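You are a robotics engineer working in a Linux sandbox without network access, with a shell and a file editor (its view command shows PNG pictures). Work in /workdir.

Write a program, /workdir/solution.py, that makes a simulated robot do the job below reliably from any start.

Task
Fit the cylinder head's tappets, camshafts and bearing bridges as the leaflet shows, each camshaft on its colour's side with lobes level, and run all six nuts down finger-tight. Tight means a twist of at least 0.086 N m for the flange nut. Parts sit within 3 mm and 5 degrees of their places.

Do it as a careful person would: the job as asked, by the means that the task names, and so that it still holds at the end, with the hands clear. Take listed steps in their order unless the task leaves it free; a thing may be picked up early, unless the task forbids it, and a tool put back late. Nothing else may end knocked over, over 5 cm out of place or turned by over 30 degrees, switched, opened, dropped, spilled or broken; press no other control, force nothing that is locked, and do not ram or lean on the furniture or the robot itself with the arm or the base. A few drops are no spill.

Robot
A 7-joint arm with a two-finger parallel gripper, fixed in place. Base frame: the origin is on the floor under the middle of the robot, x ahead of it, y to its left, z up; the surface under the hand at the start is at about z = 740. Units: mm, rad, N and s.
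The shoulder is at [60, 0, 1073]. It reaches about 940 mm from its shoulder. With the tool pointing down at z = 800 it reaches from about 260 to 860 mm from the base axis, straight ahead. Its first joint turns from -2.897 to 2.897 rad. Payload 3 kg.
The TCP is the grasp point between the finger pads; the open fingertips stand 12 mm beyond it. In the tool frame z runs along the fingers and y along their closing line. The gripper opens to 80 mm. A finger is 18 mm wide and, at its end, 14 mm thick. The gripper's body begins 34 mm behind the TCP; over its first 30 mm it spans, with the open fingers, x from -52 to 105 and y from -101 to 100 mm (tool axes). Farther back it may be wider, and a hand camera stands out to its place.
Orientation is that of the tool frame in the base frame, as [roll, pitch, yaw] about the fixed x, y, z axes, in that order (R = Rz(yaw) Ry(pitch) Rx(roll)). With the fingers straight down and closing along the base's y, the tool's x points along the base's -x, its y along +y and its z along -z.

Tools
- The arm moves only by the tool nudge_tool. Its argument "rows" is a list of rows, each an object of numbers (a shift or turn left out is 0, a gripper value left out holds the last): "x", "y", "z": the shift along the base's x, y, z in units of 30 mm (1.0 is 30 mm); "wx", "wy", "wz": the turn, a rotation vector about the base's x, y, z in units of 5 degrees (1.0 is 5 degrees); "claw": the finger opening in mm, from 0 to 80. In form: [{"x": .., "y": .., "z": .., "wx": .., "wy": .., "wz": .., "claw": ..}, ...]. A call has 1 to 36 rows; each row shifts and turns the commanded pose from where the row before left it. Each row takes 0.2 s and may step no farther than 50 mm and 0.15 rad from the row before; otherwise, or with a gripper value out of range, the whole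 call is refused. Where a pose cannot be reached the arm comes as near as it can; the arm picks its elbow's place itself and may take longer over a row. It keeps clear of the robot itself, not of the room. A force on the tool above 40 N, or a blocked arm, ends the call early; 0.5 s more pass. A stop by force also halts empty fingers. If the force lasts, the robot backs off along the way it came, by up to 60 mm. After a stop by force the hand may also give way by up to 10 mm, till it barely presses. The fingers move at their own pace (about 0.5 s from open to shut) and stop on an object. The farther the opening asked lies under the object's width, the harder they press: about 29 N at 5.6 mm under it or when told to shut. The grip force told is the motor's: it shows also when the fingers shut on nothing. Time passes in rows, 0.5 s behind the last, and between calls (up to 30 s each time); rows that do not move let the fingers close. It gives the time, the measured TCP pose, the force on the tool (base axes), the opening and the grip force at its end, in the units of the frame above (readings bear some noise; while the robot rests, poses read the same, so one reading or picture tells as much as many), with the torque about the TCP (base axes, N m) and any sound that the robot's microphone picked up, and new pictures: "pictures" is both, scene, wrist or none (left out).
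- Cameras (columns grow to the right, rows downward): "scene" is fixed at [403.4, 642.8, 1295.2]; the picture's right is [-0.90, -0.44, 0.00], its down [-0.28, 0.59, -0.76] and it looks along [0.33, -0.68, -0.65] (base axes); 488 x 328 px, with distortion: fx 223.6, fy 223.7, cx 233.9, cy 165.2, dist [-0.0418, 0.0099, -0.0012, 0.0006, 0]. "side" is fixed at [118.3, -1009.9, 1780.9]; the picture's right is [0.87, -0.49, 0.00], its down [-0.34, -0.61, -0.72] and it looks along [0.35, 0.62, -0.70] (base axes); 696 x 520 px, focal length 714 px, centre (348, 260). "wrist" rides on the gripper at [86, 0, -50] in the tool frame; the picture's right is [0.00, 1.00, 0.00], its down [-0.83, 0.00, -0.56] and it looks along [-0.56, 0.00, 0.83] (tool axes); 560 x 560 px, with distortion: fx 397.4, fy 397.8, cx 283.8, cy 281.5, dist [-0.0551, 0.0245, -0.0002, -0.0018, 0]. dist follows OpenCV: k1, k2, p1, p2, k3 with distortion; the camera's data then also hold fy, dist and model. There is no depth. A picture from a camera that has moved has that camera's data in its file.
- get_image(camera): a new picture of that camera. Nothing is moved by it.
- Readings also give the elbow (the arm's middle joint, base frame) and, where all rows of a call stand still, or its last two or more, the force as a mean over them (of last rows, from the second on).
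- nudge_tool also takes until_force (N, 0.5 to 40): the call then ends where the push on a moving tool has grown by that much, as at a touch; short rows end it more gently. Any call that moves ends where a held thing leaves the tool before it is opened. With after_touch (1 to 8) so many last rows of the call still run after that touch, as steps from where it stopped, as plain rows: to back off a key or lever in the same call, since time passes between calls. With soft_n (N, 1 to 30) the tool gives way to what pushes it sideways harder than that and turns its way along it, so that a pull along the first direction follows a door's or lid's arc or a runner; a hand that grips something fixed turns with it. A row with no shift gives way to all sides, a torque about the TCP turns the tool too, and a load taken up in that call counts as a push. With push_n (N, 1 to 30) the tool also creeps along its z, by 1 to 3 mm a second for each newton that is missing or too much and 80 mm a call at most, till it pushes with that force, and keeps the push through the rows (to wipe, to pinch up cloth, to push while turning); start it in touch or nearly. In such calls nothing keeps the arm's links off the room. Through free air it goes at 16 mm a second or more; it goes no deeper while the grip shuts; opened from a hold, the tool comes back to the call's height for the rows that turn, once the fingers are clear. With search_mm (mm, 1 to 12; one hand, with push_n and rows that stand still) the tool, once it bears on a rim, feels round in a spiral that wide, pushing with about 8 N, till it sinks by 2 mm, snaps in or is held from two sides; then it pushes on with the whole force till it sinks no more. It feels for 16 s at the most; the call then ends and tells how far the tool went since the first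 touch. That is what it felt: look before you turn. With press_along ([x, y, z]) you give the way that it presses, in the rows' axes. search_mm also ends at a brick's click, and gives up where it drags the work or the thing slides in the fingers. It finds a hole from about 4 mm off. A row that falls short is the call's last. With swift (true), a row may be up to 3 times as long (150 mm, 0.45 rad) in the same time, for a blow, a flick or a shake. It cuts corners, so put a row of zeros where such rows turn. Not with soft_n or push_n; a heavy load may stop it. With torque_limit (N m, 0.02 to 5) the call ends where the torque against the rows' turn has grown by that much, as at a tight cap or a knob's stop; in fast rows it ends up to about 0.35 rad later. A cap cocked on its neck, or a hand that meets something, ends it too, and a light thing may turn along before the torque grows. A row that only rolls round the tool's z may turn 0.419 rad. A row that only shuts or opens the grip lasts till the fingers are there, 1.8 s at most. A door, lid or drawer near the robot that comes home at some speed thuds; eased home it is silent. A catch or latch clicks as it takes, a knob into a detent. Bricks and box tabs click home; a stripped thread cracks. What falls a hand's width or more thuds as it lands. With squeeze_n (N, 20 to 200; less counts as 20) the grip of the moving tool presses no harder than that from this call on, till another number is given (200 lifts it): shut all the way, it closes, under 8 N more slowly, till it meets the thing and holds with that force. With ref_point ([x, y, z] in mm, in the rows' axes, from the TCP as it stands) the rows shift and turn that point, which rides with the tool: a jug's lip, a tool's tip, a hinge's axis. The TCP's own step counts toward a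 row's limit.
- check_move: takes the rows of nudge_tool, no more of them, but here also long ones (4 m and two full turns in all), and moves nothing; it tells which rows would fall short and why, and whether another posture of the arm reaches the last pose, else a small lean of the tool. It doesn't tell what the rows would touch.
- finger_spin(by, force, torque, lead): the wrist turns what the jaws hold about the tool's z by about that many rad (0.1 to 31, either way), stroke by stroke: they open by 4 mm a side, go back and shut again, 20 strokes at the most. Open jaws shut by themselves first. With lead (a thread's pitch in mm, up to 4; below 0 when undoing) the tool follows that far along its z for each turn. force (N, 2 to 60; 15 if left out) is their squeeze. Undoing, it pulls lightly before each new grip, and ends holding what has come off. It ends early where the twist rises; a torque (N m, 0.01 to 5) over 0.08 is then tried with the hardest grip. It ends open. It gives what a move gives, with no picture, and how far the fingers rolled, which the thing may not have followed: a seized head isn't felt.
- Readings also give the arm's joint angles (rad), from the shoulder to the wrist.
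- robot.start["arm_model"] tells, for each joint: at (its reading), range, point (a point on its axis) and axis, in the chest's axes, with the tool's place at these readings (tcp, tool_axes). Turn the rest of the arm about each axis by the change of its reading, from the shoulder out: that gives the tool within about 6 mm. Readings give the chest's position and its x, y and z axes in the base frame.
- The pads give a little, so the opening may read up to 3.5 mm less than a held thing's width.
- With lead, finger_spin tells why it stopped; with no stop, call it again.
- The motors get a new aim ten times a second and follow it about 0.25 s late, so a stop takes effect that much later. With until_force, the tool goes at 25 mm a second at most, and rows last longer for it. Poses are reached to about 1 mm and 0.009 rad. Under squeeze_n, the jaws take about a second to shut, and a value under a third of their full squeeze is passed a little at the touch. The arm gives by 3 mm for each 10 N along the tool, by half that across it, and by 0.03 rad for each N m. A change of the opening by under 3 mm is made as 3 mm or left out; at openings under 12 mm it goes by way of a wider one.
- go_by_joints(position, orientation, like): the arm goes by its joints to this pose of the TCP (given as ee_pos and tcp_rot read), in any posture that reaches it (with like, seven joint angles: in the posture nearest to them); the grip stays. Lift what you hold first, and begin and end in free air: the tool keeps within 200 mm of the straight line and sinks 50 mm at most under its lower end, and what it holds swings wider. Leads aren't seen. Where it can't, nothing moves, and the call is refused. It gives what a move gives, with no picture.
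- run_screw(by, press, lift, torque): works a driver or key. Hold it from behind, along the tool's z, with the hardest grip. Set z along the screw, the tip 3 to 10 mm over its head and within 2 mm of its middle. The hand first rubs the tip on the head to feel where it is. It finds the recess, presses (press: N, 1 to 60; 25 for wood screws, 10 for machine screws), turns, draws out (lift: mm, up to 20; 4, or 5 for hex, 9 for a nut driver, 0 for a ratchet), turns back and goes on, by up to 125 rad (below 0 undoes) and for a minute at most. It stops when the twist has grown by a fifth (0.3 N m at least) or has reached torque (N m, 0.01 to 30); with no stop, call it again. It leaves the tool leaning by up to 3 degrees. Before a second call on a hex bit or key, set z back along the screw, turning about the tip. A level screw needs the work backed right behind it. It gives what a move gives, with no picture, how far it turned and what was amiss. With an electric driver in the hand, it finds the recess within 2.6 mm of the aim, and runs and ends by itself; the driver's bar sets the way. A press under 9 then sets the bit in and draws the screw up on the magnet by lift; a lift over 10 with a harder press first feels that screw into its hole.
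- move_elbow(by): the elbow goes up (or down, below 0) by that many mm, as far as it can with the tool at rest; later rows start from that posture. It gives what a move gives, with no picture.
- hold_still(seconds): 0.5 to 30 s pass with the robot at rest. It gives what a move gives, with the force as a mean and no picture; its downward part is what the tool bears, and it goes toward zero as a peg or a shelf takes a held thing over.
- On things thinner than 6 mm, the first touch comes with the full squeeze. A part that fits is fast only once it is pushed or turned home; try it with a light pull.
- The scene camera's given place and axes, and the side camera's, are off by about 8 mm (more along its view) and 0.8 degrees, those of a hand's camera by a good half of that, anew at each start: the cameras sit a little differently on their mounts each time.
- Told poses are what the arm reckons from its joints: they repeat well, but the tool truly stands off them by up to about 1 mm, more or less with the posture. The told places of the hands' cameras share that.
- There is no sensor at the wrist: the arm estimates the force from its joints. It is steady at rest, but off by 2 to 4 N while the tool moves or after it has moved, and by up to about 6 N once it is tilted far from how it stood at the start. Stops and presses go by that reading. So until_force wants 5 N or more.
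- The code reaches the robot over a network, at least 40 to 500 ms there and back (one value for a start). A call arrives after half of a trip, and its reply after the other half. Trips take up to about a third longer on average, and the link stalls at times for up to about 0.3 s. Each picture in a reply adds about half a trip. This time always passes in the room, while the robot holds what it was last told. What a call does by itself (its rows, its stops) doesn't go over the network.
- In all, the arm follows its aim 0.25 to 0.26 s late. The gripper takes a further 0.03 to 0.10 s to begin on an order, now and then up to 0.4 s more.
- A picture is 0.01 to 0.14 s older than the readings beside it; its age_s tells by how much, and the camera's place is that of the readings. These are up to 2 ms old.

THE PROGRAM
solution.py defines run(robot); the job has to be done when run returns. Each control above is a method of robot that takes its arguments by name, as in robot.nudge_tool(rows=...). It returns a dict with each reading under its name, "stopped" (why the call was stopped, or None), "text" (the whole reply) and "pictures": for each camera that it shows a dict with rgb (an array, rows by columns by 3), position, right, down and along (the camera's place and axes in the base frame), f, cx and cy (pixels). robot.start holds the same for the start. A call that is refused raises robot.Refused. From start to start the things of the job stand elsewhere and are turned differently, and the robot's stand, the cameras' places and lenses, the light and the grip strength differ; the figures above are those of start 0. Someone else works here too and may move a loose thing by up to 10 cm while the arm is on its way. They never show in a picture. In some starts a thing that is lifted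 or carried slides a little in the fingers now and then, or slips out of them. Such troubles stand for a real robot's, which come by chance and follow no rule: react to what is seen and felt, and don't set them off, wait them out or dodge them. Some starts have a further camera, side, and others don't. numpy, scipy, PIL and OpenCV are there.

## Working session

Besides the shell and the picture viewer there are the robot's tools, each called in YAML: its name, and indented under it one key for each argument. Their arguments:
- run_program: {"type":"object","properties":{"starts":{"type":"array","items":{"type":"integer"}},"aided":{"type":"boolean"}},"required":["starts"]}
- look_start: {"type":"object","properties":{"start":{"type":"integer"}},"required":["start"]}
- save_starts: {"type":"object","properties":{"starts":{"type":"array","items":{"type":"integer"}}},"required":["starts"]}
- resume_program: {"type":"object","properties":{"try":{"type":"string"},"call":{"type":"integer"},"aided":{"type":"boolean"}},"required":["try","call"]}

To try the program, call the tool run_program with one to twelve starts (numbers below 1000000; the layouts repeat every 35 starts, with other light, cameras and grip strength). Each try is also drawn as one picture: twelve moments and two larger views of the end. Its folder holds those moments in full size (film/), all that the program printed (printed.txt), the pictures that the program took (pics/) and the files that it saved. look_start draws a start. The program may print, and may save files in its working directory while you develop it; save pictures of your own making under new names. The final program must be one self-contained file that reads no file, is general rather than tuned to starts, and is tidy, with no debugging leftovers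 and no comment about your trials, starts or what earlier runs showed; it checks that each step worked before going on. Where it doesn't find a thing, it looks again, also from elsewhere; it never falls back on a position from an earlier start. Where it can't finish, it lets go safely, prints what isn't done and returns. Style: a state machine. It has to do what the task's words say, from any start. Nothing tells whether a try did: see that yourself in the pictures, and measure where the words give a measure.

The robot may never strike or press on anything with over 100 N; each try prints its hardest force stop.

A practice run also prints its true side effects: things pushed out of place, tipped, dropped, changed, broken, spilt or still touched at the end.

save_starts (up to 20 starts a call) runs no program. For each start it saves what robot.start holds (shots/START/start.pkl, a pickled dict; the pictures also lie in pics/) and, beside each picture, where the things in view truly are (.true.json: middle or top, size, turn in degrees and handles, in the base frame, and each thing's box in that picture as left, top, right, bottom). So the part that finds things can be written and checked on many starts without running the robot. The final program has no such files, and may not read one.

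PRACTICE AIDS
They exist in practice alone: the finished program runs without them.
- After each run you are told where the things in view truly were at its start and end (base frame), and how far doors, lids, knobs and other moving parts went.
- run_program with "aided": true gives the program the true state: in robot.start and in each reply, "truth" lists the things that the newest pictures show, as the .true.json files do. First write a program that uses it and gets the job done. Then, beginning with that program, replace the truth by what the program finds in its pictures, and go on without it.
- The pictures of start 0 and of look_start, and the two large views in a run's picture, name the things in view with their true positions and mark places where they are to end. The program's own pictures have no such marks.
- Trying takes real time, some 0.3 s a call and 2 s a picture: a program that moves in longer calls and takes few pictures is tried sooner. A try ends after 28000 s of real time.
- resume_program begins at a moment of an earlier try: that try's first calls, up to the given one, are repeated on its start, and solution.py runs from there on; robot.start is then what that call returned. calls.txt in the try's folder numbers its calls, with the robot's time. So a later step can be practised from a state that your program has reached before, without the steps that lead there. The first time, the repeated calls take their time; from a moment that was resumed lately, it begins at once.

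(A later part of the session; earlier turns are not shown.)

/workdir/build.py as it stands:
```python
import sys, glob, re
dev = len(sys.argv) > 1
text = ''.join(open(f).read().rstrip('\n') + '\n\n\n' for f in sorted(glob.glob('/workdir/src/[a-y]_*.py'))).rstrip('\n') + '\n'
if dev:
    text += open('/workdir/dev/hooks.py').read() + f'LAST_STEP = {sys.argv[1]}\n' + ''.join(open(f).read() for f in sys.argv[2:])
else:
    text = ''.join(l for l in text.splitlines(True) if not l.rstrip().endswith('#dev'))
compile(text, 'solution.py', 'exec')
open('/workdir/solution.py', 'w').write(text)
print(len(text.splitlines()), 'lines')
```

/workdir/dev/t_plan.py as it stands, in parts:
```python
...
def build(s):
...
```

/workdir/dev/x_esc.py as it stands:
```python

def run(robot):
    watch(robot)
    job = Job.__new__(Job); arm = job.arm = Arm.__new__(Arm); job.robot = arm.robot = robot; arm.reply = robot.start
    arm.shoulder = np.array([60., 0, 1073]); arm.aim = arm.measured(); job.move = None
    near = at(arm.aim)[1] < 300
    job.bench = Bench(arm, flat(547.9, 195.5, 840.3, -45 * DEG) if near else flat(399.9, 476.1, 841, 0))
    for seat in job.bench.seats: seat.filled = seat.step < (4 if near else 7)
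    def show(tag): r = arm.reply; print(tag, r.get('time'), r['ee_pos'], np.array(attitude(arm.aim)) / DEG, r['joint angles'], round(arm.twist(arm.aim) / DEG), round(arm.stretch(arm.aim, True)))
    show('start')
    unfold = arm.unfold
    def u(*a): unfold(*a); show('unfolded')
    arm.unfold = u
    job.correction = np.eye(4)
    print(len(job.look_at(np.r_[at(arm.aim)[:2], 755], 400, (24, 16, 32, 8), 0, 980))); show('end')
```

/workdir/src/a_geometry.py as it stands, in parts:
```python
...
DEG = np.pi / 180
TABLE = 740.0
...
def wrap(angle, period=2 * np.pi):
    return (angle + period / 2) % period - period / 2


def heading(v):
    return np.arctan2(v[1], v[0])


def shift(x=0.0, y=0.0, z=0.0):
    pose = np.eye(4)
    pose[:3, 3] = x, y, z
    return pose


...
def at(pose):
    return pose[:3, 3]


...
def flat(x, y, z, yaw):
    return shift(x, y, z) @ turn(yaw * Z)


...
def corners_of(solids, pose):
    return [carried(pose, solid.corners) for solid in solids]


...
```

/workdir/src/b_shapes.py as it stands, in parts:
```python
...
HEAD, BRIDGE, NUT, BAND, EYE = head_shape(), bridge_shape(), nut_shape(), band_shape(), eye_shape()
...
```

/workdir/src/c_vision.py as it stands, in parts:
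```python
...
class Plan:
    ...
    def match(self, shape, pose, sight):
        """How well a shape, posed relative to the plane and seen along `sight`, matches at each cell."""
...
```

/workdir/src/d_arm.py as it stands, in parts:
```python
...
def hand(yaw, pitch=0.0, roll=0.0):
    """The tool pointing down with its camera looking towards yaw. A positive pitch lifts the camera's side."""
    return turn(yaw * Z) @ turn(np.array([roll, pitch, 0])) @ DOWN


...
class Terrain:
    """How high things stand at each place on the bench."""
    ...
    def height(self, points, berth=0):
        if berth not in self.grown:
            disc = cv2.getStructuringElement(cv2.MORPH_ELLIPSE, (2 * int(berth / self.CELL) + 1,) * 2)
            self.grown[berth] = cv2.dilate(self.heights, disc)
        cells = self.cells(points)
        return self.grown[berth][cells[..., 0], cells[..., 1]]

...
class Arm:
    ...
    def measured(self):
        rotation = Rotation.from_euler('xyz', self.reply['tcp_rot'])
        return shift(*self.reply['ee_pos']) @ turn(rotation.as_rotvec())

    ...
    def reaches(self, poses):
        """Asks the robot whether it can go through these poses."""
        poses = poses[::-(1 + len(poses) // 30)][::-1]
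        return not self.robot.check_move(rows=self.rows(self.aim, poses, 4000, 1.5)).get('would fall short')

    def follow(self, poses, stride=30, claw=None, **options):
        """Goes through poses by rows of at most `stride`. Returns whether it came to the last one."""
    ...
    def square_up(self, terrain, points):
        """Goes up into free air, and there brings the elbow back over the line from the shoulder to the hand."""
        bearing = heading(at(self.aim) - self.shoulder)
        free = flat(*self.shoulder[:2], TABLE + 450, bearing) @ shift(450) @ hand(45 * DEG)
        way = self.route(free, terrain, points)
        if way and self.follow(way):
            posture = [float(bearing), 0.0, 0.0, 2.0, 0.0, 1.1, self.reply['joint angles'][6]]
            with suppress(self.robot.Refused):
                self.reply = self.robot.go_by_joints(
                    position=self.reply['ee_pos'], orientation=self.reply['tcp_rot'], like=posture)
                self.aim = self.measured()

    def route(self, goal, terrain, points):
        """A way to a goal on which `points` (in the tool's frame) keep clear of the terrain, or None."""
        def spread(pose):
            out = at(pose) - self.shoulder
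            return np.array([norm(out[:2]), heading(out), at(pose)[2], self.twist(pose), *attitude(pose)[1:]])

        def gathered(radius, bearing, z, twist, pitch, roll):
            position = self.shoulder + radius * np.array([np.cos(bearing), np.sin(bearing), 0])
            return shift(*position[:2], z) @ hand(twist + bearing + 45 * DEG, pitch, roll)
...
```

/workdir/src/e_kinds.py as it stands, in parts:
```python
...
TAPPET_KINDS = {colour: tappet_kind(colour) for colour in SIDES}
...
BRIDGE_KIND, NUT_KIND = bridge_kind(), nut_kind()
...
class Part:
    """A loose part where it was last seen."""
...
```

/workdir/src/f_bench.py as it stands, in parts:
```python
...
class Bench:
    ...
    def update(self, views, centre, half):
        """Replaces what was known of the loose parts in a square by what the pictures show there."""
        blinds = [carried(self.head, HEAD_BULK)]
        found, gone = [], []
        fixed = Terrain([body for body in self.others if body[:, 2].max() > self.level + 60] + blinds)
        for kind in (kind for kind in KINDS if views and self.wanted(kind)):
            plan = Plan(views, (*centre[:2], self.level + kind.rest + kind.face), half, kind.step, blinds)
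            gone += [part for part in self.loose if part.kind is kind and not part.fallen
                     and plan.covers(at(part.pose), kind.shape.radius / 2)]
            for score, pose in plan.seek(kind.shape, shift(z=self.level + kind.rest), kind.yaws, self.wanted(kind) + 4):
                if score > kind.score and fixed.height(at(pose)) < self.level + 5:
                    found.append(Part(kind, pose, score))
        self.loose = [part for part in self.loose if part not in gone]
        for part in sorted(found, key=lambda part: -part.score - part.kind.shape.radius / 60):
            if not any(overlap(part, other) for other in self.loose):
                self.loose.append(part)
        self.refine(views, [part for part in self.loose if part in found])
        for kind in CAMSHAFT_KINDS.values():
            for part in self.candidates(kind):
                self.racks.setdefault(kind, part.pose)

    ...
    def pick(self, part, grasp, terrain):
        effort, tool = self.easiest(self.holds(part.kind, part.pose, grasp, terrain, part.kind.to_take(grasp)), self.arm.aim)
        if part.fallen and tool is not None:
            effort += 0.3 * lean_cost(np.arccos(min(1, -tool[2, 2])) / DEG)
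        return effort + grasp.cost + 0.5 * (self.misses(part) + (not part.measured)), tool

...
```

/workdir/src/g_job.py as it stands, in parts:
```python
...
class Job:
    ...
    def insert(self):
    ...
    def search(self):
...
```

resume_program:
  try: "014_start373"
  call: 607

```text
start 373: the program ran to its end; ended at 2040 s after 5 calls; force stops 0; side effects: none; picture: runs/020_start373/film.png
truly, at the start (base frame, mm): blue inlet camshaft middle [660.0, 530.0, 781.0], turned 12.0 degrees; wide bucket tappet middle [111.0, 643.0, 753.0], turned -16.0 degrees; wide bucket tappet middle [114.0, 513.0, 753.0], turned 7.0 degrees; wide bucket tappet middle [66.0, 585.0, 753.0], turned -12.0 degrees; wide bucket tappet middle [250.0, 520.0, 753.0], turned 13.0 degrees; red exhaust camshaft middle [644.0, 602.0, 781.0], turned 12.0 degrees; narrow bucket tappet middle [31.0, 507.0, 753.0], turned 7.0 degrees; narrow bucket tappet middle [213.0, 587.0, 753.0], turned 5.0 degrees; narrow bucket tappet middle [21.0, 688.0, 753.0], turned -26.0 degrees; narrow bucket tappet middle [198.0, 514.0, 753.0], turned 15.0 degrees; bearing bridge middle [43.0, 371.0, 751.0], turned 12.0 degrees; bearing bridge middle [112.0, 380.0, 751.0], turned 10.0 degrees; bearing bridge middle [241.0, 368.0, 751.0], turned 27.0 degrees; flange nut middle [547.0, 444.0, 746.0], turned 15.0 degrees; flange nut middle [708.0, 357.0, 746.0], turned 7.0 degrees; flange nut middle [657.0, 367.0, 746.0], turned -1.0 degrees
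truly, at the end (base frame, mm): blue inlet camshaft middle [389.0, 515.0, 864.0], turned 0.0 degrees; wide bucket tappet middle [369.0, 515.0, 835.0], turned -49.0 degrees; wide bucket tappet middle [431.0, 515.0, 835.0], turned -24.0 degrees; wide bucket tappet middle [331.0, 515.0, 835.0], turned -43.0 degrees; wide bucket tappet middle [469.0, 515.0, 835.0], turned 5.0 degrees; red exhaust camshaft middle [389.0, 435.0, 864.0], turned 0.0 degrees; narrow bucket tappet middle [431.0, 435.0, 835.0], turned -36.0 degrees; narrow bucket tappet middle [469.0, 435.0, 835.0], turned -9.0 degrees; narrow bucket tappet middle [331.0, 435.0, 835.0], turned -72.0 degrees; narrow bucket tappet middle [369.0, 435.0, 835.0], turned 0.0 degrees; bearing bridge middle [501.0, 475.0, 875.0], turned 0.0 degrees; bearing bridge middle [400.0, 475.0, 875.0], turned 0.0 degrees; bearing bridge middle [300.0, 475.0, 875.0], turned 0.0 degrees; flange nut middle [547.0, 444.0, 746.0], turned 15.0 degrees; flange nut middle [400.0, 406.0, 892.0], turned 29.0 degrees; flange nut middle [400.0, 544.0, 894.0], turned -177.0 degrees
start 2025.8 [290.5, 523.3, 973.2] [-39.8   0.2   0.2] [-0.016, 1.724, 1.885, 1.986, -1.59, 1.915, -3.644] -151 495
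unfolded 2025.8 [290.5, 523.3, 973.2] [-39.8   0.2   0.2] [-0.016, 1.724, 1.885, 1.986, -1.59, 1.915, -3.644] -151 495
1
end 2040.0 [287.4, 537.8, 1070.7] [105.  24.  -0.] [1.473, 0.344, -0.265, 1.588, -0.148, 1.567, -0.602] -7 609
```

```bash
cd /workdir && python3 - <<'E'
p='src/d_arm.py'; s=open(p).read()
old=s[s.index("        bearing = heading(at(self.aim) - self.shoulder)\n        free"):s.index("    def route(self")]
new='''        for bearing in heading(at(self.aim) - self.shoulder) + np.array([0, -0.6, 0.6, -1.1, 1.1]):
            free = flat(*self.shoulder[:2], TABLE + 450, bearing) @ shift(450) @ hand(45 * DEG)
            way = self.route(free, terrain, points)
            if way and self.reaches(way) and self.follow(way):
                posture = [float(wrap(bearing)), 0.0, 0.0, 2.0, 0.0, 1.1, -45 * DEG]
                with suppress(self.robot.Refused):
                    self.reply = self.robot.go_by_joints(
                        position=self.reply['ee_pos'], orientation=self.reply['tcp_rot'], like=posture)
                    self.aim = self.measured()
                return

'''
s=s.replace(old,new); open(p,'w').write(s)
E
python3 build.py 6 dev/x_esc.py
```

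```text
2040 lines
```

resume_program:
  try: "017_start402"
  call: 214

```text
start 402: the program ran to its end; ended at 354 s after 9 calls; force stops 0; side effects: none; picture: runs/021_start402/film.png
truly, at the start (base frame, mm): blue inlet camshaft middle [799.0, 38.0, 781.0], turned -51.0 degrees; wide bucket tappet middle [248.0, 463.0, 753.0], turned -36.0 degrees; wide bucket tappet middle [374.0, 419.0, 753.0], turned -43.0 degrees; wide bucket tappet middle [426.0, 544.0, 753.0], turned -60.0 degrees; wide bucket tappet middle [487.0, 415.0, 753.0], turned -18.0 degrees; red exhaust camshaft middle [856.0, 84.0, 781.0], turned -51.0 degrees; narrow bucket tappet middle [384.0, 329.0, 753.0], turned -19.0 degrees; narrow bucket tappet middle [483.0, 336.0, 753.0], turned -29.0 degrees; narrow bucket tappet middle [430.0, 621.0, 753.0], turned -73.0 degrees; narrow bucket tappet middle [495.0, 523.0, 753.0], turned -10.0 degrees; bearing bridge middle [192.0, 363.0, 751.0], turned -20.0 degrees; bearing bridge middle [279.0, 323.0, 751.0], turned -41.0 degrees; bearing bridge middle [376.0, 230.0, 751.0], turned -33.0 degrees; flange nut middle [629.0, 60.0, 746.0], turned -49.0 degrees; flange nut middle [612.0, -134.0, 746.0], turned -39.0 degrees; flange nut middle [694.0, -122.0, 746.0], turned -74.0 degrees
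truly, at the end (base frame, mm): blue inlet camshaft middle [799.0, 38.0, 781.0], turned -51.0 degrees; wide bucket tappet middle [625.0, 174.0, 835.0], turned -87.0 degrees; wide bucket tappet middle [528.0, 271.0, 835.0], turned -92.0 degrees; wide bucket tappet middle [598.0, 201.0, 835.0], turned -89.0 degrees; wide bucket tappet middle [554.0, 245.0, 835.0], turned -33.0 degrees; red exhaust camshaft middle [856.0, 84.0, 781.0], turned -51.0 degrees; narrow bucket tappet middle [542.0, 144.0, 835.0], turned -49.0 degrees; narrow bucket tappet middle [569.0, 118.0, 835.0], turned -29.0 degrees; narrow bucket tappet middle [471.0, 215.0, 835.0], turned -116.0 degrees; narrow bucket tappet middle [498.0, 188.0, 835.0], turned -13.0 degrees; bearing bridge middle [192.0, 363.0, 751.0], turned -20.0 degrees; bearing bridge middle [279.0, 323.0, 751.0], turned -41.0 degrees; bearing bridge middle [330.0, 204.0, 751.0], turned -32.0 degrees; flange nut middle [629.0, 60.0, 746.0], turned -49.0 degrees; flange nut middle [612.0, -134.0, 746.0], turned -39.0 degrees; flange nut middle [694.0, -122.0, 746.0], turned -74.0 degrees
start 338.1 [328.8, 172.4, 900.8] [61.8  0.2  0.2] [2.852, 0.583, -2.093, 2.915, 0.806, 0.724, -1.065] -16 235
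unfolded 338.1 [328.8, 172.4, 900.8] [61.8  0.2  0.2] [2.852, 0.583, -2.093, 2.915, 0.806, 0.724, -1.065] -16 235
1
end 353.7 [332.5, 186.8, 1071.5] [75. 24.  0.] [0.052, -0.562, 0.613, 2.503, 0.024, 1.424, -0.771] -4 382
```

resume_program:
  try: "017_start402"
  call: 211

```text
start 402: the program ran to its end; ended at 347 s after 8 calls; force stops 0; side effects: none; picture: runs/022_start402/film.png
truly, at the start (base frame, mm): blue inlet camshaft middle [799.0, 38.0, 781.0], turned -51.0 degrees; wide bucket tappet middle [248.0, 463.0, 753.0], turned -36.0 degrees; wide bucket tappet middle [374.0, 419.0, 753.0], turned -43.0 degrees; wide bucket tappet middle [426.0, 544.0, 753.0], turned -60.0 degrees; wide bucket tappet middle [487.0, 415.0, 753.0], turned -18.0 degrees; red exhaust camshaft middle [856.0, 84.0, 781.0], turned -51.0 degrees; narrow bucket tappet middle [384.0, 329.0, 753.0], turned -19.0 degrees; narrow bucket tappet middle [483.0, 336.0, 753.0], turned -29.0 degrees; narrow bucket tappet middle [430.0, 621.0, 753.0], turned -73.0 degrees; narrow bucket tappet middle [495.0, 523.0, 753.0], turned -10.0 degrees; bearing bridge middle [192.0, 363.0, 751.0], turned -20.0 degrees; bearing bridge middle [279.0, 323.0, 751.0], turned -41.0 degrees; bearing bridge middle [376.0, 230.0, 751.0], turned -33.0 degrees; flange nut middle [629.0, 60.0, 746.0], turned -49.0 degrees; flange nut middle [612.0, -134.0, 746.0], turned -39.0 degrees; flange nut middle [694.0, -122.0, 746.0], turned -74.0 degrees
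truly, at the end (base frame, mm): blue inlet camshaft middle [799.0, 38.0, 781.0], turned -51.0 degrees; wide bucket tappet middle [625.0, 174.0, 835.0], turned -87.0 degrees; wide bucket tappet middle [528.0, 271.0, 835.0], turned -92.0 degrees; wide bucket tappet middle [598.0, 201.0, 835.0], turned -89.0 degrees; wide bucket tappet middle [554.0, 245.0, 835.0], turned -33.0 degrees; red exhaust camshaft middle [856.0, 84.0, 781.0], turned -51.0 degrees; narrow bucket tappet middle [542.0, 144.0, 835.0], turned -49.0 degrees; narrow bucket tappet middle [569.0, 118.0, 835.0], turned -29.0 degrees; narrow bucket tappet middle [471.0, 215.0, 835.0], turned -116.0 degrees; narrow bucket tappet middle [498.0, 188.0, 835.0], turned -13.0 degrees; bearing bridge middle [192.0, 363.0, 751.0], turned -20.0 degrees; bearing bridge middle [279.0, 323.0, 751.0], turned -41.0 degrees; bearing bridge middle [330.0, 204.0, 751.0], turned -32.0 degrees; flange nut middle [629.0, 60.0, 746.0], turned -49.0 degrees; flange nut middle [612.0, -134.0, 746.0], turned -39.0 degrees; flange nut middle [694.0, -122.0, 746.0], turned -74.0 degrees
start 334.8 [297.2, 153.4, 808.4] [57.8  0.3  0.2] [2.358, 0.454, -1.398, 2.939, 1.316, 0.466, -1.319] -20 196
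unfolded 336.1 [314.9, 163.7, 808.9] [57.8  8.5  4. ] [2.224, 0.557, -1.368, 2.824, 1.068, 0.684, -1.168] -20 249
1
end 346.5 [301.3, 167.4, 1071.5] [75. 24.  0.] [0.576, -0.581, 0.161, 2.594, -0.152, 1.473, -0.569] -5 353
```

```bash
cd /workdir && for r in runs/0{04,05,06,07,08,09,10,11,12,13,14,16,17}_*; do [ -f $r/notes.txt ] && awk -v r=$(basename $r) '/ DROP /{d=$1} /held thing left/{l=$1} /LOST/{ if ($1!=d && $1==l) {gsub(/ +/," "); print r, $0} }' $r/notes.txt; done | sed 's/_start/ /; s/LOST //' | cut -c1-70 | paste - - | column -t -s $'\t'; sed -n 1,60p src/b_shapes.py | sed -n 40,60p
```

```text
def lattice(xs, ys, zs):
    return np.array(list(product(xs, ys, zs)), float)


WALLS = (-100, 0, 100)
WALL_TOP = 24
BORES = (-69, -31, 31, 69)
SIDES = {'blue': 40, 'red': -40}
STUDS = (-69, 69)
STUD_TOP = 55.5
BUCKET = {'blue': 16.0, 'red': 14.0}
ALONG_X, ALONG_Y = frame((0, 0, 0), Y, Z, X), frame((0, 0, 0), Z, X, Y)


def head_shape():
    studs = [Prism(ring(3.95, x, y), WALL_TOP, STUD_TOP) for x in WALLS for y in STUDS]
    walls = [block(x - 9, x + 9, y0, y1, 0, WALL_TOP)
             for x in WALLS for y0, y1 in ((-81, -51), (-29, 29), (51, 81))]
    saddles = [block(x - 9, x + 9, -51, 51, 0, 13) for x in WALLS]
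    body = [block(-109, 109, -85, 85, -100, -1.2), block(109, 135, -14, 14, -70, -35),
            block(-100, 100, -92, 92, -80, -25), block(-112, 112, -88, 88, -100, -90),bash: column: command not found
```

```bash
cd /workdir && for r in runs/0{04,05,06,07,08,09,10,11,12,13,14,16,17}_*; do [ -f $r/notes.txt ] && awk -v r=$(basename $r) '/ DROP /{d=$1} /held thing left/{l=$1} /LOST/{ if ($1!=d && $1==l) {gsub(/ +/," "); print r, $0} }' $r/notes.txt; done | sed 's/_start/ /; s/LOST //' | cut -c1-70 | paste - - ; ls runs | cut -c1-3 | uniq -c | tr '\n' ' '; cat dev/t_mv.py | head -40
```

```text
009 0 146 stopped in row 4: the held thing left the tool; the commande	009 0 298 stopped in row 5: the held thing left the tool; the commande
009 13 362 stopped in row 4: the held thing left the tool; the command	010 35 209 stopped in row 8: the held thing left the tool; the command
010 65 177 stopped in row 4: the held thing left the tool; the command	013 106 162 blue tappet [-450.8 37.2 -57.4]
013 106 1888 bridge [-375.2 -79.2 -54.4]	013 142 303 blue tappet [-276.2 107.5 -54.5]
013 142 1036 red tappet [-182. 92.3 14.5]	013 214 873 blue tappet [-274.7 109.3 -57.7]
013 214 1403 red tappet [-309.3 180.1 -57.3]	013 214 1457 red tappet [-228.7 142.7 -17.1]
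013 286 1774 bridge [-284.4 -99.8 -54.1]	013 322 576 red tappet [-216.4 13.9 -11. ]
013 70 1419 nut [172.7 -40.2 22.5]	014 355 186 red tappet [-319.8 76.4 -34.8]
014 358 236 red tappet [-251.7 52.8 -59.4]	014 380 143 blue tappet [-151.7 63.4 45.3]
017 390 234 red tappet [-252.6 66.1 -32.6]	017 397 1168 nut [116.8 -68.3 73. ]
017 409 230 red tappet [-254.7 -5.9 22. ]	017 409 560 bridge [-185.2 -52.4 47.2]
017 409 1582 nut [174.9 -34.6 -70.1]	
      1 003       1 004       1 005       1 006       1 007       4 008       2 009       4 010       4 011       1 012       8 013       8 014       1 015       6 016      10 017       1 018       1 019       1 020       1 021       1 022 from replay import *
# t_mv.py run:t ... : what the planner does with the part examined then
for spec in sys.argv[1:]:
    run,t=spec.split(':'); b,G,kind=state_at('013_start'+run if '_' not in run else run,float(t))
    part=Part(kind,G[0]['items'][0][1],3,0.7,fallen=True); b.adopt(part); t0=time.time()
    m=b.move_for([part],b.next_seats())
    print(spec,kind.name,hp(b,part.pose),f'{time.time()-t0:.0f}s',end=' ')
    if m: print(m.grasp.use,f'c{m.cost:.1f}',(np.array(attitude(m.pick))/DEG).round(),'->','seat' if m.seat else hp(b,m.goal))
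    else:
        terrain=b.terrain(but=part); grasps=kind.grasps+kind.rescues
        picks=[b.pick(part,g,terrain)[0] for g in grasps]
        print('NONE; feasible picks',sum(c<np.inf for c in picks),'of',len(picks),'slope',np.round(np.arcsin(part.pose[2,0])/DEG), 'stretch',b.arm.stretch(shift(*at(part.pose))@hand(0)).round())
```

```bash
cd /workdir && cat dev/logs.py; python3 - <<'E'
import glob,re,sys
sys.path.insert(0,'dev')
for f in sorted(glob.glob('runs/01[47]_*/notes.txt')):
    L=open(f).read().split('\n'); out=[]
    first={}
    for l in L:
        m=re.match(r'\d+ +have (.*?) \d (.*)',l)
        if m and m[1] not in first: first[m[1]]=[tuple(map(float,x)) for x in re.findall(r'\[ *(-?\d+)\. +(-?\d+)\.\]',m[2])]
    goals=[]
    for l in L:
        m=re.match(r'(\d+) move (.*?) \[ *(\S+) +(\S+) ',l)
        if m:
            p=(float(m[3]),float(m[4]))
            if all(abs(p[0]-q[0])+abs(p[1]-q[1])>12 for q in first.get(m[2],[])+goals): out.append(f'{m[2].split()[-1]}({p[0]:.0f},{p[1]:.0f})'); goals.append(p)
            g=re.search(r'-> aside \S+ \[ *(\S+) +(\S+) ',l)
            if g: goals.append((float(g[1]),float(g[2])))
    print(f[5:17],*out)
E
```

```text
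from core import *
SH={s.name:s for s in [HEAD,BRIDGE,NUT,*TAPPETS.values(),*CAMSHAFTS.values()]}
def entries(run):
    out=[]
    with open(f'runs/{run}/log.pkl','rb') as f:
        while True:
            try: out.append(pickle.load(f))
            except EOFError: return out
def view_of(e):
    rgb=cv2.imdecode(np.frombuffer(e['jpg'],np.uint8),1)[...,::-1].copy(); T=e['told']
    v=View(dict(rgb=rgb,f=e['focal'][0],fy=e['focal'][1],cx=e['centre'][0],cy=e['centre'][1],dist=e['lens'],position=at(T),right=T[:3,0],down=T[:3,1],along=T[:3,2]),e['opening'],inv(T)@e['camera'])
    return v
def items_of(e): return [(SH[n],p) for n,p in e['items']]
014_start355 tappet(-368,46) camshaft(1,-40)
014_start358
014_start363 nut(-100,69)
014_start369 tappet(-214,-163)
014_start373 tappet(-151,-13) nut(0,69)
014_start377 bridge(-278,-104) nut(0,69)
014_start380 tappet(-173,-295) tappet(-140,21)
014_start381
017_start390 tappet(-297,75)
017_start391 nut(254,-132)
017_start393
017_start397 nut(145,-184) nut(353,-55) nut(141,-69)
017_start399 tappet(-176,101)
017_start402 nut(234,-20)
017_start404
017_start406 tappet(-395,141)
017_start408
017_start409 tappet(-206,13) tappet(-275,-8) bridge(-204,-68)
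```

```bash
cd /workdir && f() { ./n $1 $2 $3 135 | grep -E "move|peek q|MISSED|have nut|down|grip|STOP"; }; grep -m1 "have nut" runs/017_start397/notes.txt | sed 's/  */ /g'; f 017_start397 450 480; f 017_start397 637 665; echo; grep -m1 "have nut" runs/017_start391/notes.txt | sed 's/  */ /g'; f 017_start391 1008 1062; echo; f 017_start406 1399 1450; f 017_start402 1430 1460
```

```text
51 have nut 6 [252. -84.]1.42 [362. -50.]1.40 [ 244. -141.]1.38 [ 165. -122.]1.35 [ 156. -186.]1.33 [ 297. -201.]1.33
453 move nut [145.4 -183.5 -94. ] fit c1.1 [89.9 -0. 0. ] -> [0. -69. 52.] [120. -0. -0.]
458 peek q0.14 [3.1 1.7 -0. ][0. 0. 32.1]
458 MISSED nut [145.4 -183.5 -94. ]
471 have nut 6 [155. -186.]1.47 [164. -122.]1.45 [244. -141.]1.37 [251. -84.]1.33 [296. -201.]1.30 [353. -55.]1.26 [227. 74.]1.03
471 move nut [295.9 -200.9 -94. ] fit c1.2 [-75.4 -0. 0. ] -> [0. -69. 52.] [120. -0. -0.]
474 peek q0.83 [-1.3 -1.5 0.2][0. 0. -13.3]
474 move nut [297.4 -202.1 -93.8] fit c0.8 [-28.7 -0. 0. ] -> [0. -69. 52.] [120. -0. -0.]
477 peek q0.88 [1.5 0.2 0. ][0. 0. -0.2]
637 STOP the twist at the wrist rose to the torque asked for [499.0, 215.6, 900.9] [-0.4, -1.8, -1.5]
638 move nut [353. -55.4 -94. ] fit c1.2 [71.9 -0. 0. ] -> [0. 69. 52.] [120. -0. -0.]
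643 peek q0.16 [-3.1 2.2 -0. ][0. 0. 0.6]
643 MISSED nut [353. -55.4 -94. ]
655 move nut [155.3 -186.4 -94. ] fit c1.2 [-70.5 -0. 0. ] -> [0. 69. 52.] [120. -0. -0.]
660 peek q0.84 [0.3 -0.8 0. ][0. 0. 10.4]
660 move nut [156.1 -186. -94. ] fit c0.7 [-60.1 -0. -0. ] -> [0. 69. 52.] [120. -0. -0.]
662 peek q0.75 [0.1 -0.4 0. ][0. 0. 1.2]
665 down 0.00 [0.1 -0.2 -0.5][0. -0.2 0.2]

54 have nut 6 [ 189. -197.]1.46 [ 291. -101.]1.37 [ 382. -117.]1.36 [ 195. -146.]1.33 [ 264. -170.]1.33 [169. -98.]1.25
1009 STOP the twist at the wrist rose to the torque asked for [498.2, 288.5, 902.0] [-0.6, 1.6, -0.6]
1010 move nut [373.9 -119.4 -94. ] fit c1.1 [101.8 -0. 0. ] -> [-100. 69. 52.] [-180. -0. -0.]
1016 peek q0.28 [2.8 -5.2 -0.1][0. 0. 10.2]
1016 MISSED nut [373.9 -119.4 -94. ]
1028 move nut [168.8 -97.7 -94. ] fit c1.6 [76.8 -0. -0. ] -> [-100. 69. 52.] [-180. -0. -0.]
1036 peek q0.00 [-0. 0. 0.][0. 0. -20.]
1036 MISSED nut [168.8 -97.7 -94. ]
1049 move nut [254.2 -131.5 -94. ] fit c1.3 [-78.8 -0. 0. ] -> [-100. 69. 52.] [0. -0. 0.]
1053 peek q0.81 [0.5 0.3 -0.5][0. 0. -11.9]
1053 move nut [254. -130.9 -94.5] fit c0.8 [-30.6 -0. -0. ] -> [-100. 69. 52.] [120. -0. -0.]
1056 peek q0.74 [0.3 -0.1 0. ][0. 0. -0.1]
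1060 down 0.00 [-1. -1.1 -0.6][0.2 -0.1 -0. ]
1062 grip 12.50 26.30

1399 move nut [134.9 -73.8 -94. ] aside c11.4 [126.8 -31. 0. ] -> aside 0.0 [175. -70. -94.] [125. -31. 0.]
1405 peek q0.93 [0.4 -0.7 0.1][0. 0. -3.6]
1410 down 16.06 [-8.7 -0.2 -13.5][-0.1 -0.1 -0.1]
1412 MISSED nut [135.8 -73.8 -93.9]
1431 move nut [135.2 -73.9 -94. ] aside c16.0 [126.6 -31. 0. ] -> aside 0.0 [175. -70. -94.] [125. -31. 0.]
1439 peek q0.90 [0.1 -0.4 0.1][0. 0. 24.4]
1439 move nut [135.5 -73.8 -93.9] aside c14.6 [131. -31. -0.] -> aside 0.0 [175. -70. -94.] [135. -31. -0.]
1441 peek q0.81 [-0.3 -0. 0. ][0. 0. 3.2]
1446 down 0.00 [0.1 0.4 0.5][0.3 0.3 -0.1]
1447 grip 12.20 27.90
1430 move nut [152. -38.2 -94. ] aside c9.8 [109.3 -31. 0. ] -> aside 0.0 [175. -35. -94.] [165. -31. -0.]
1434 peek q0.16 [3.2 -0.3 -0.1][0. 0. -23.8]
1434 MISSED nut [152. -38.2 -94. ]
1449 move nut [233.8 -20.1 -94. ] fit c1.7 [-11.7 -0. 0. ] -> [100. 69. 52.] [60. -0. 0.]
1452 peek q0.85 [0.5 -1. -0.6][0. 0. -0.8]
1457 down 0.00 [0.5 0.3 -0.2][0. 0.2 0.1]
1458 grip 12.20 43.20
```

```bash
cd /workdir && python3 - <<'E'
p='src/f_bench.py'; s=open(p).read()
old="        self.loose = [part for part in self.loose if part not in gone]\n"
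new="""        gone = [part for part in gone
                if not any(new.kind is part.kind and norm(at(new.pose) - at(part.pose)) < 13 for new in found)]
        self.loose = [part for part in self.loose if part not in gone]
"""
s=s.replace(old,new); open(p,'w').write(s)
E
cat > dev/t_map.py <<'E'
from t_plan import *
# t_map.py layout kind : where round the head a fallen upright part can be picked
s=int(sys.argv[1]); kind={'nut':NUT_KIND,'tap':TAPPET_KINDS['blue']}[sys.argv[2]]
b=build(s); b.loose=[]
for x in b.seats: x.filled=x.step<(6 if kind is NUT_KIND else 2)
r=kind.width/2+(2 if kind is NUT_KIND else 0); solid=Terrain(corners_of([q for q in HEAD.solids if q.corners[:,2].min()<-95],b.head))
terrain=b.terrain()
for y in range(140,-141,-10):
    row=''
    for x in list(range(-170,-95,6))+[-60,-30,0,30,60]+list(range(98,171,6)):
        pose=b.head@flat(x,y,-100+kind.rest,0.3)
        if solid.height(at(pose),int(r)-1)>TABLE+1: row+='#'; continue
        part=Part(kind,pose,3,measured=True); c=np.inf
        for g in kind.grasps:
            c=min(c,b.pick(part,g,terrain)[0]-g.cost)
            if c<1.5: break
        row+='.' if c<1.5 else '+' if c<3.5 else '*' if c<np.inf else 'X'
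    print(f'{y:5d} {row}',flush=True)
E
(python3 dev/t_map.py 0 nut > /tmp/m1 & python3 dev/t_map.py 0 tap > /tmp/m2; wait); paste /tmp/m1 /tmp/m2
```

```text
  140 ...................+...........	  140 ...............................
  130 ..................+++..........	  130 ..........###.....###..........
  120 ..........###....+###+.........	  120 ........######...######........
  110 .........####X+++X####+*.......	  110 ........######***######........
  100 .......+X####XXXXX####XX+......	  100 ........###############........
   90 ....+*XXX#############XX*......	   90 .......+###############+.......
   80 ....+XXXX#############XXX+.....	   80 .......+###############*.......
   70 ....+XXXX#############XXX+.....	   70 .......+###############X+......
   60 ....*XXXX#############XXX+.....	   60 .......+###############X++.....
   50 ....*XXXX#############XXX+.....	   50 .......+###############XX*+....
   40 ....*XXXX#############XXXX+....	   40 .......+###############XXX+....
   30 ....*XXXX#############XXXX+....	   30 .......+###############XXX+....
   20 ....*XXXX#############XXXX+....	   20 .......+###############XXX+....
   10 ....*XXXX#############XXX*+....	   10 .......+###############XXX+....
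    0 ....*XXXX#############XXXX*....	    0 .......+###############X+......
  -10 ....*XXXX#############XXXX++...	  -10 .......+###############XXX*....
  -20 ....*XXXX#############XXXX+....	  -20 .......+###############XXX.....
  -30 ....*XXXX#############XXXX+....	  -30 .......+###############XXX.....
  -40 ....*XXXX#############XXX*+....	  -40 .......+###############XXX.....
  -50 ...+*XXXX#############X+.......	  -50 .......+###############XXX.....
  -60 ....*XXXX#############X+.......	  -60 .......+###############X+......
  -70 ....+XXXX#############X+.......	  -70 .......+###############*+......
  -80 ......XXX#############X........	  -80 .......+###############+.......
  -90 .......XX#############*........	  -90 ........###############........
 -100 ........+####XXXXX####+........	 -100 ........###############........
 -110 .........####X...X####.........	 -110 ........######***######........
 -120 ..........###+....###..........	 -120 ........######...######........
 -130 ...............................	 -130 ..........###.....###..........
 -140 ...............................	 -140 ...............................
```

```bash
cd /workdir && python3 build.py 6 && cat > rep <<'E'
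#!/bin/bash
# rep batch: one summary per run
for r in /workdir/runs/$1_*; do n=$(basename $r)
echo "== $n nd=$(grep -c 'Not done' $r/printed.txt) cam $(grep 'verify .*camshaft' $r/notes.txt | tail -2 | sed -E 's/.*\]\[ *([-0-9.]+) .*/\1/' | tr '\n' ' ') nutz $(grep 'verify nut' $r/notes.txt | sed -E 's/.*nut (q[0-9.]+) \[ *[-0-9.]+ +[-0-9.]+ +([-0-9.]+) *\].*/\2/' | tr '\n' ' ') $(grep -v 'Not done' $r/printed.txt | tail -1 | cut -c1-100)"
/workdir/ev $n 0 99999 ${2:-100} | grep -vE "leads *$|move (nut|bridge).*(aside|drag) c" | head -${3:-12}; grep -E " (search|level|undo) " $r/notes.txt | grep -v '#' | cut -c1-60 | head -4; done
E
chmod +x rep
```

```text
2027 lines
```

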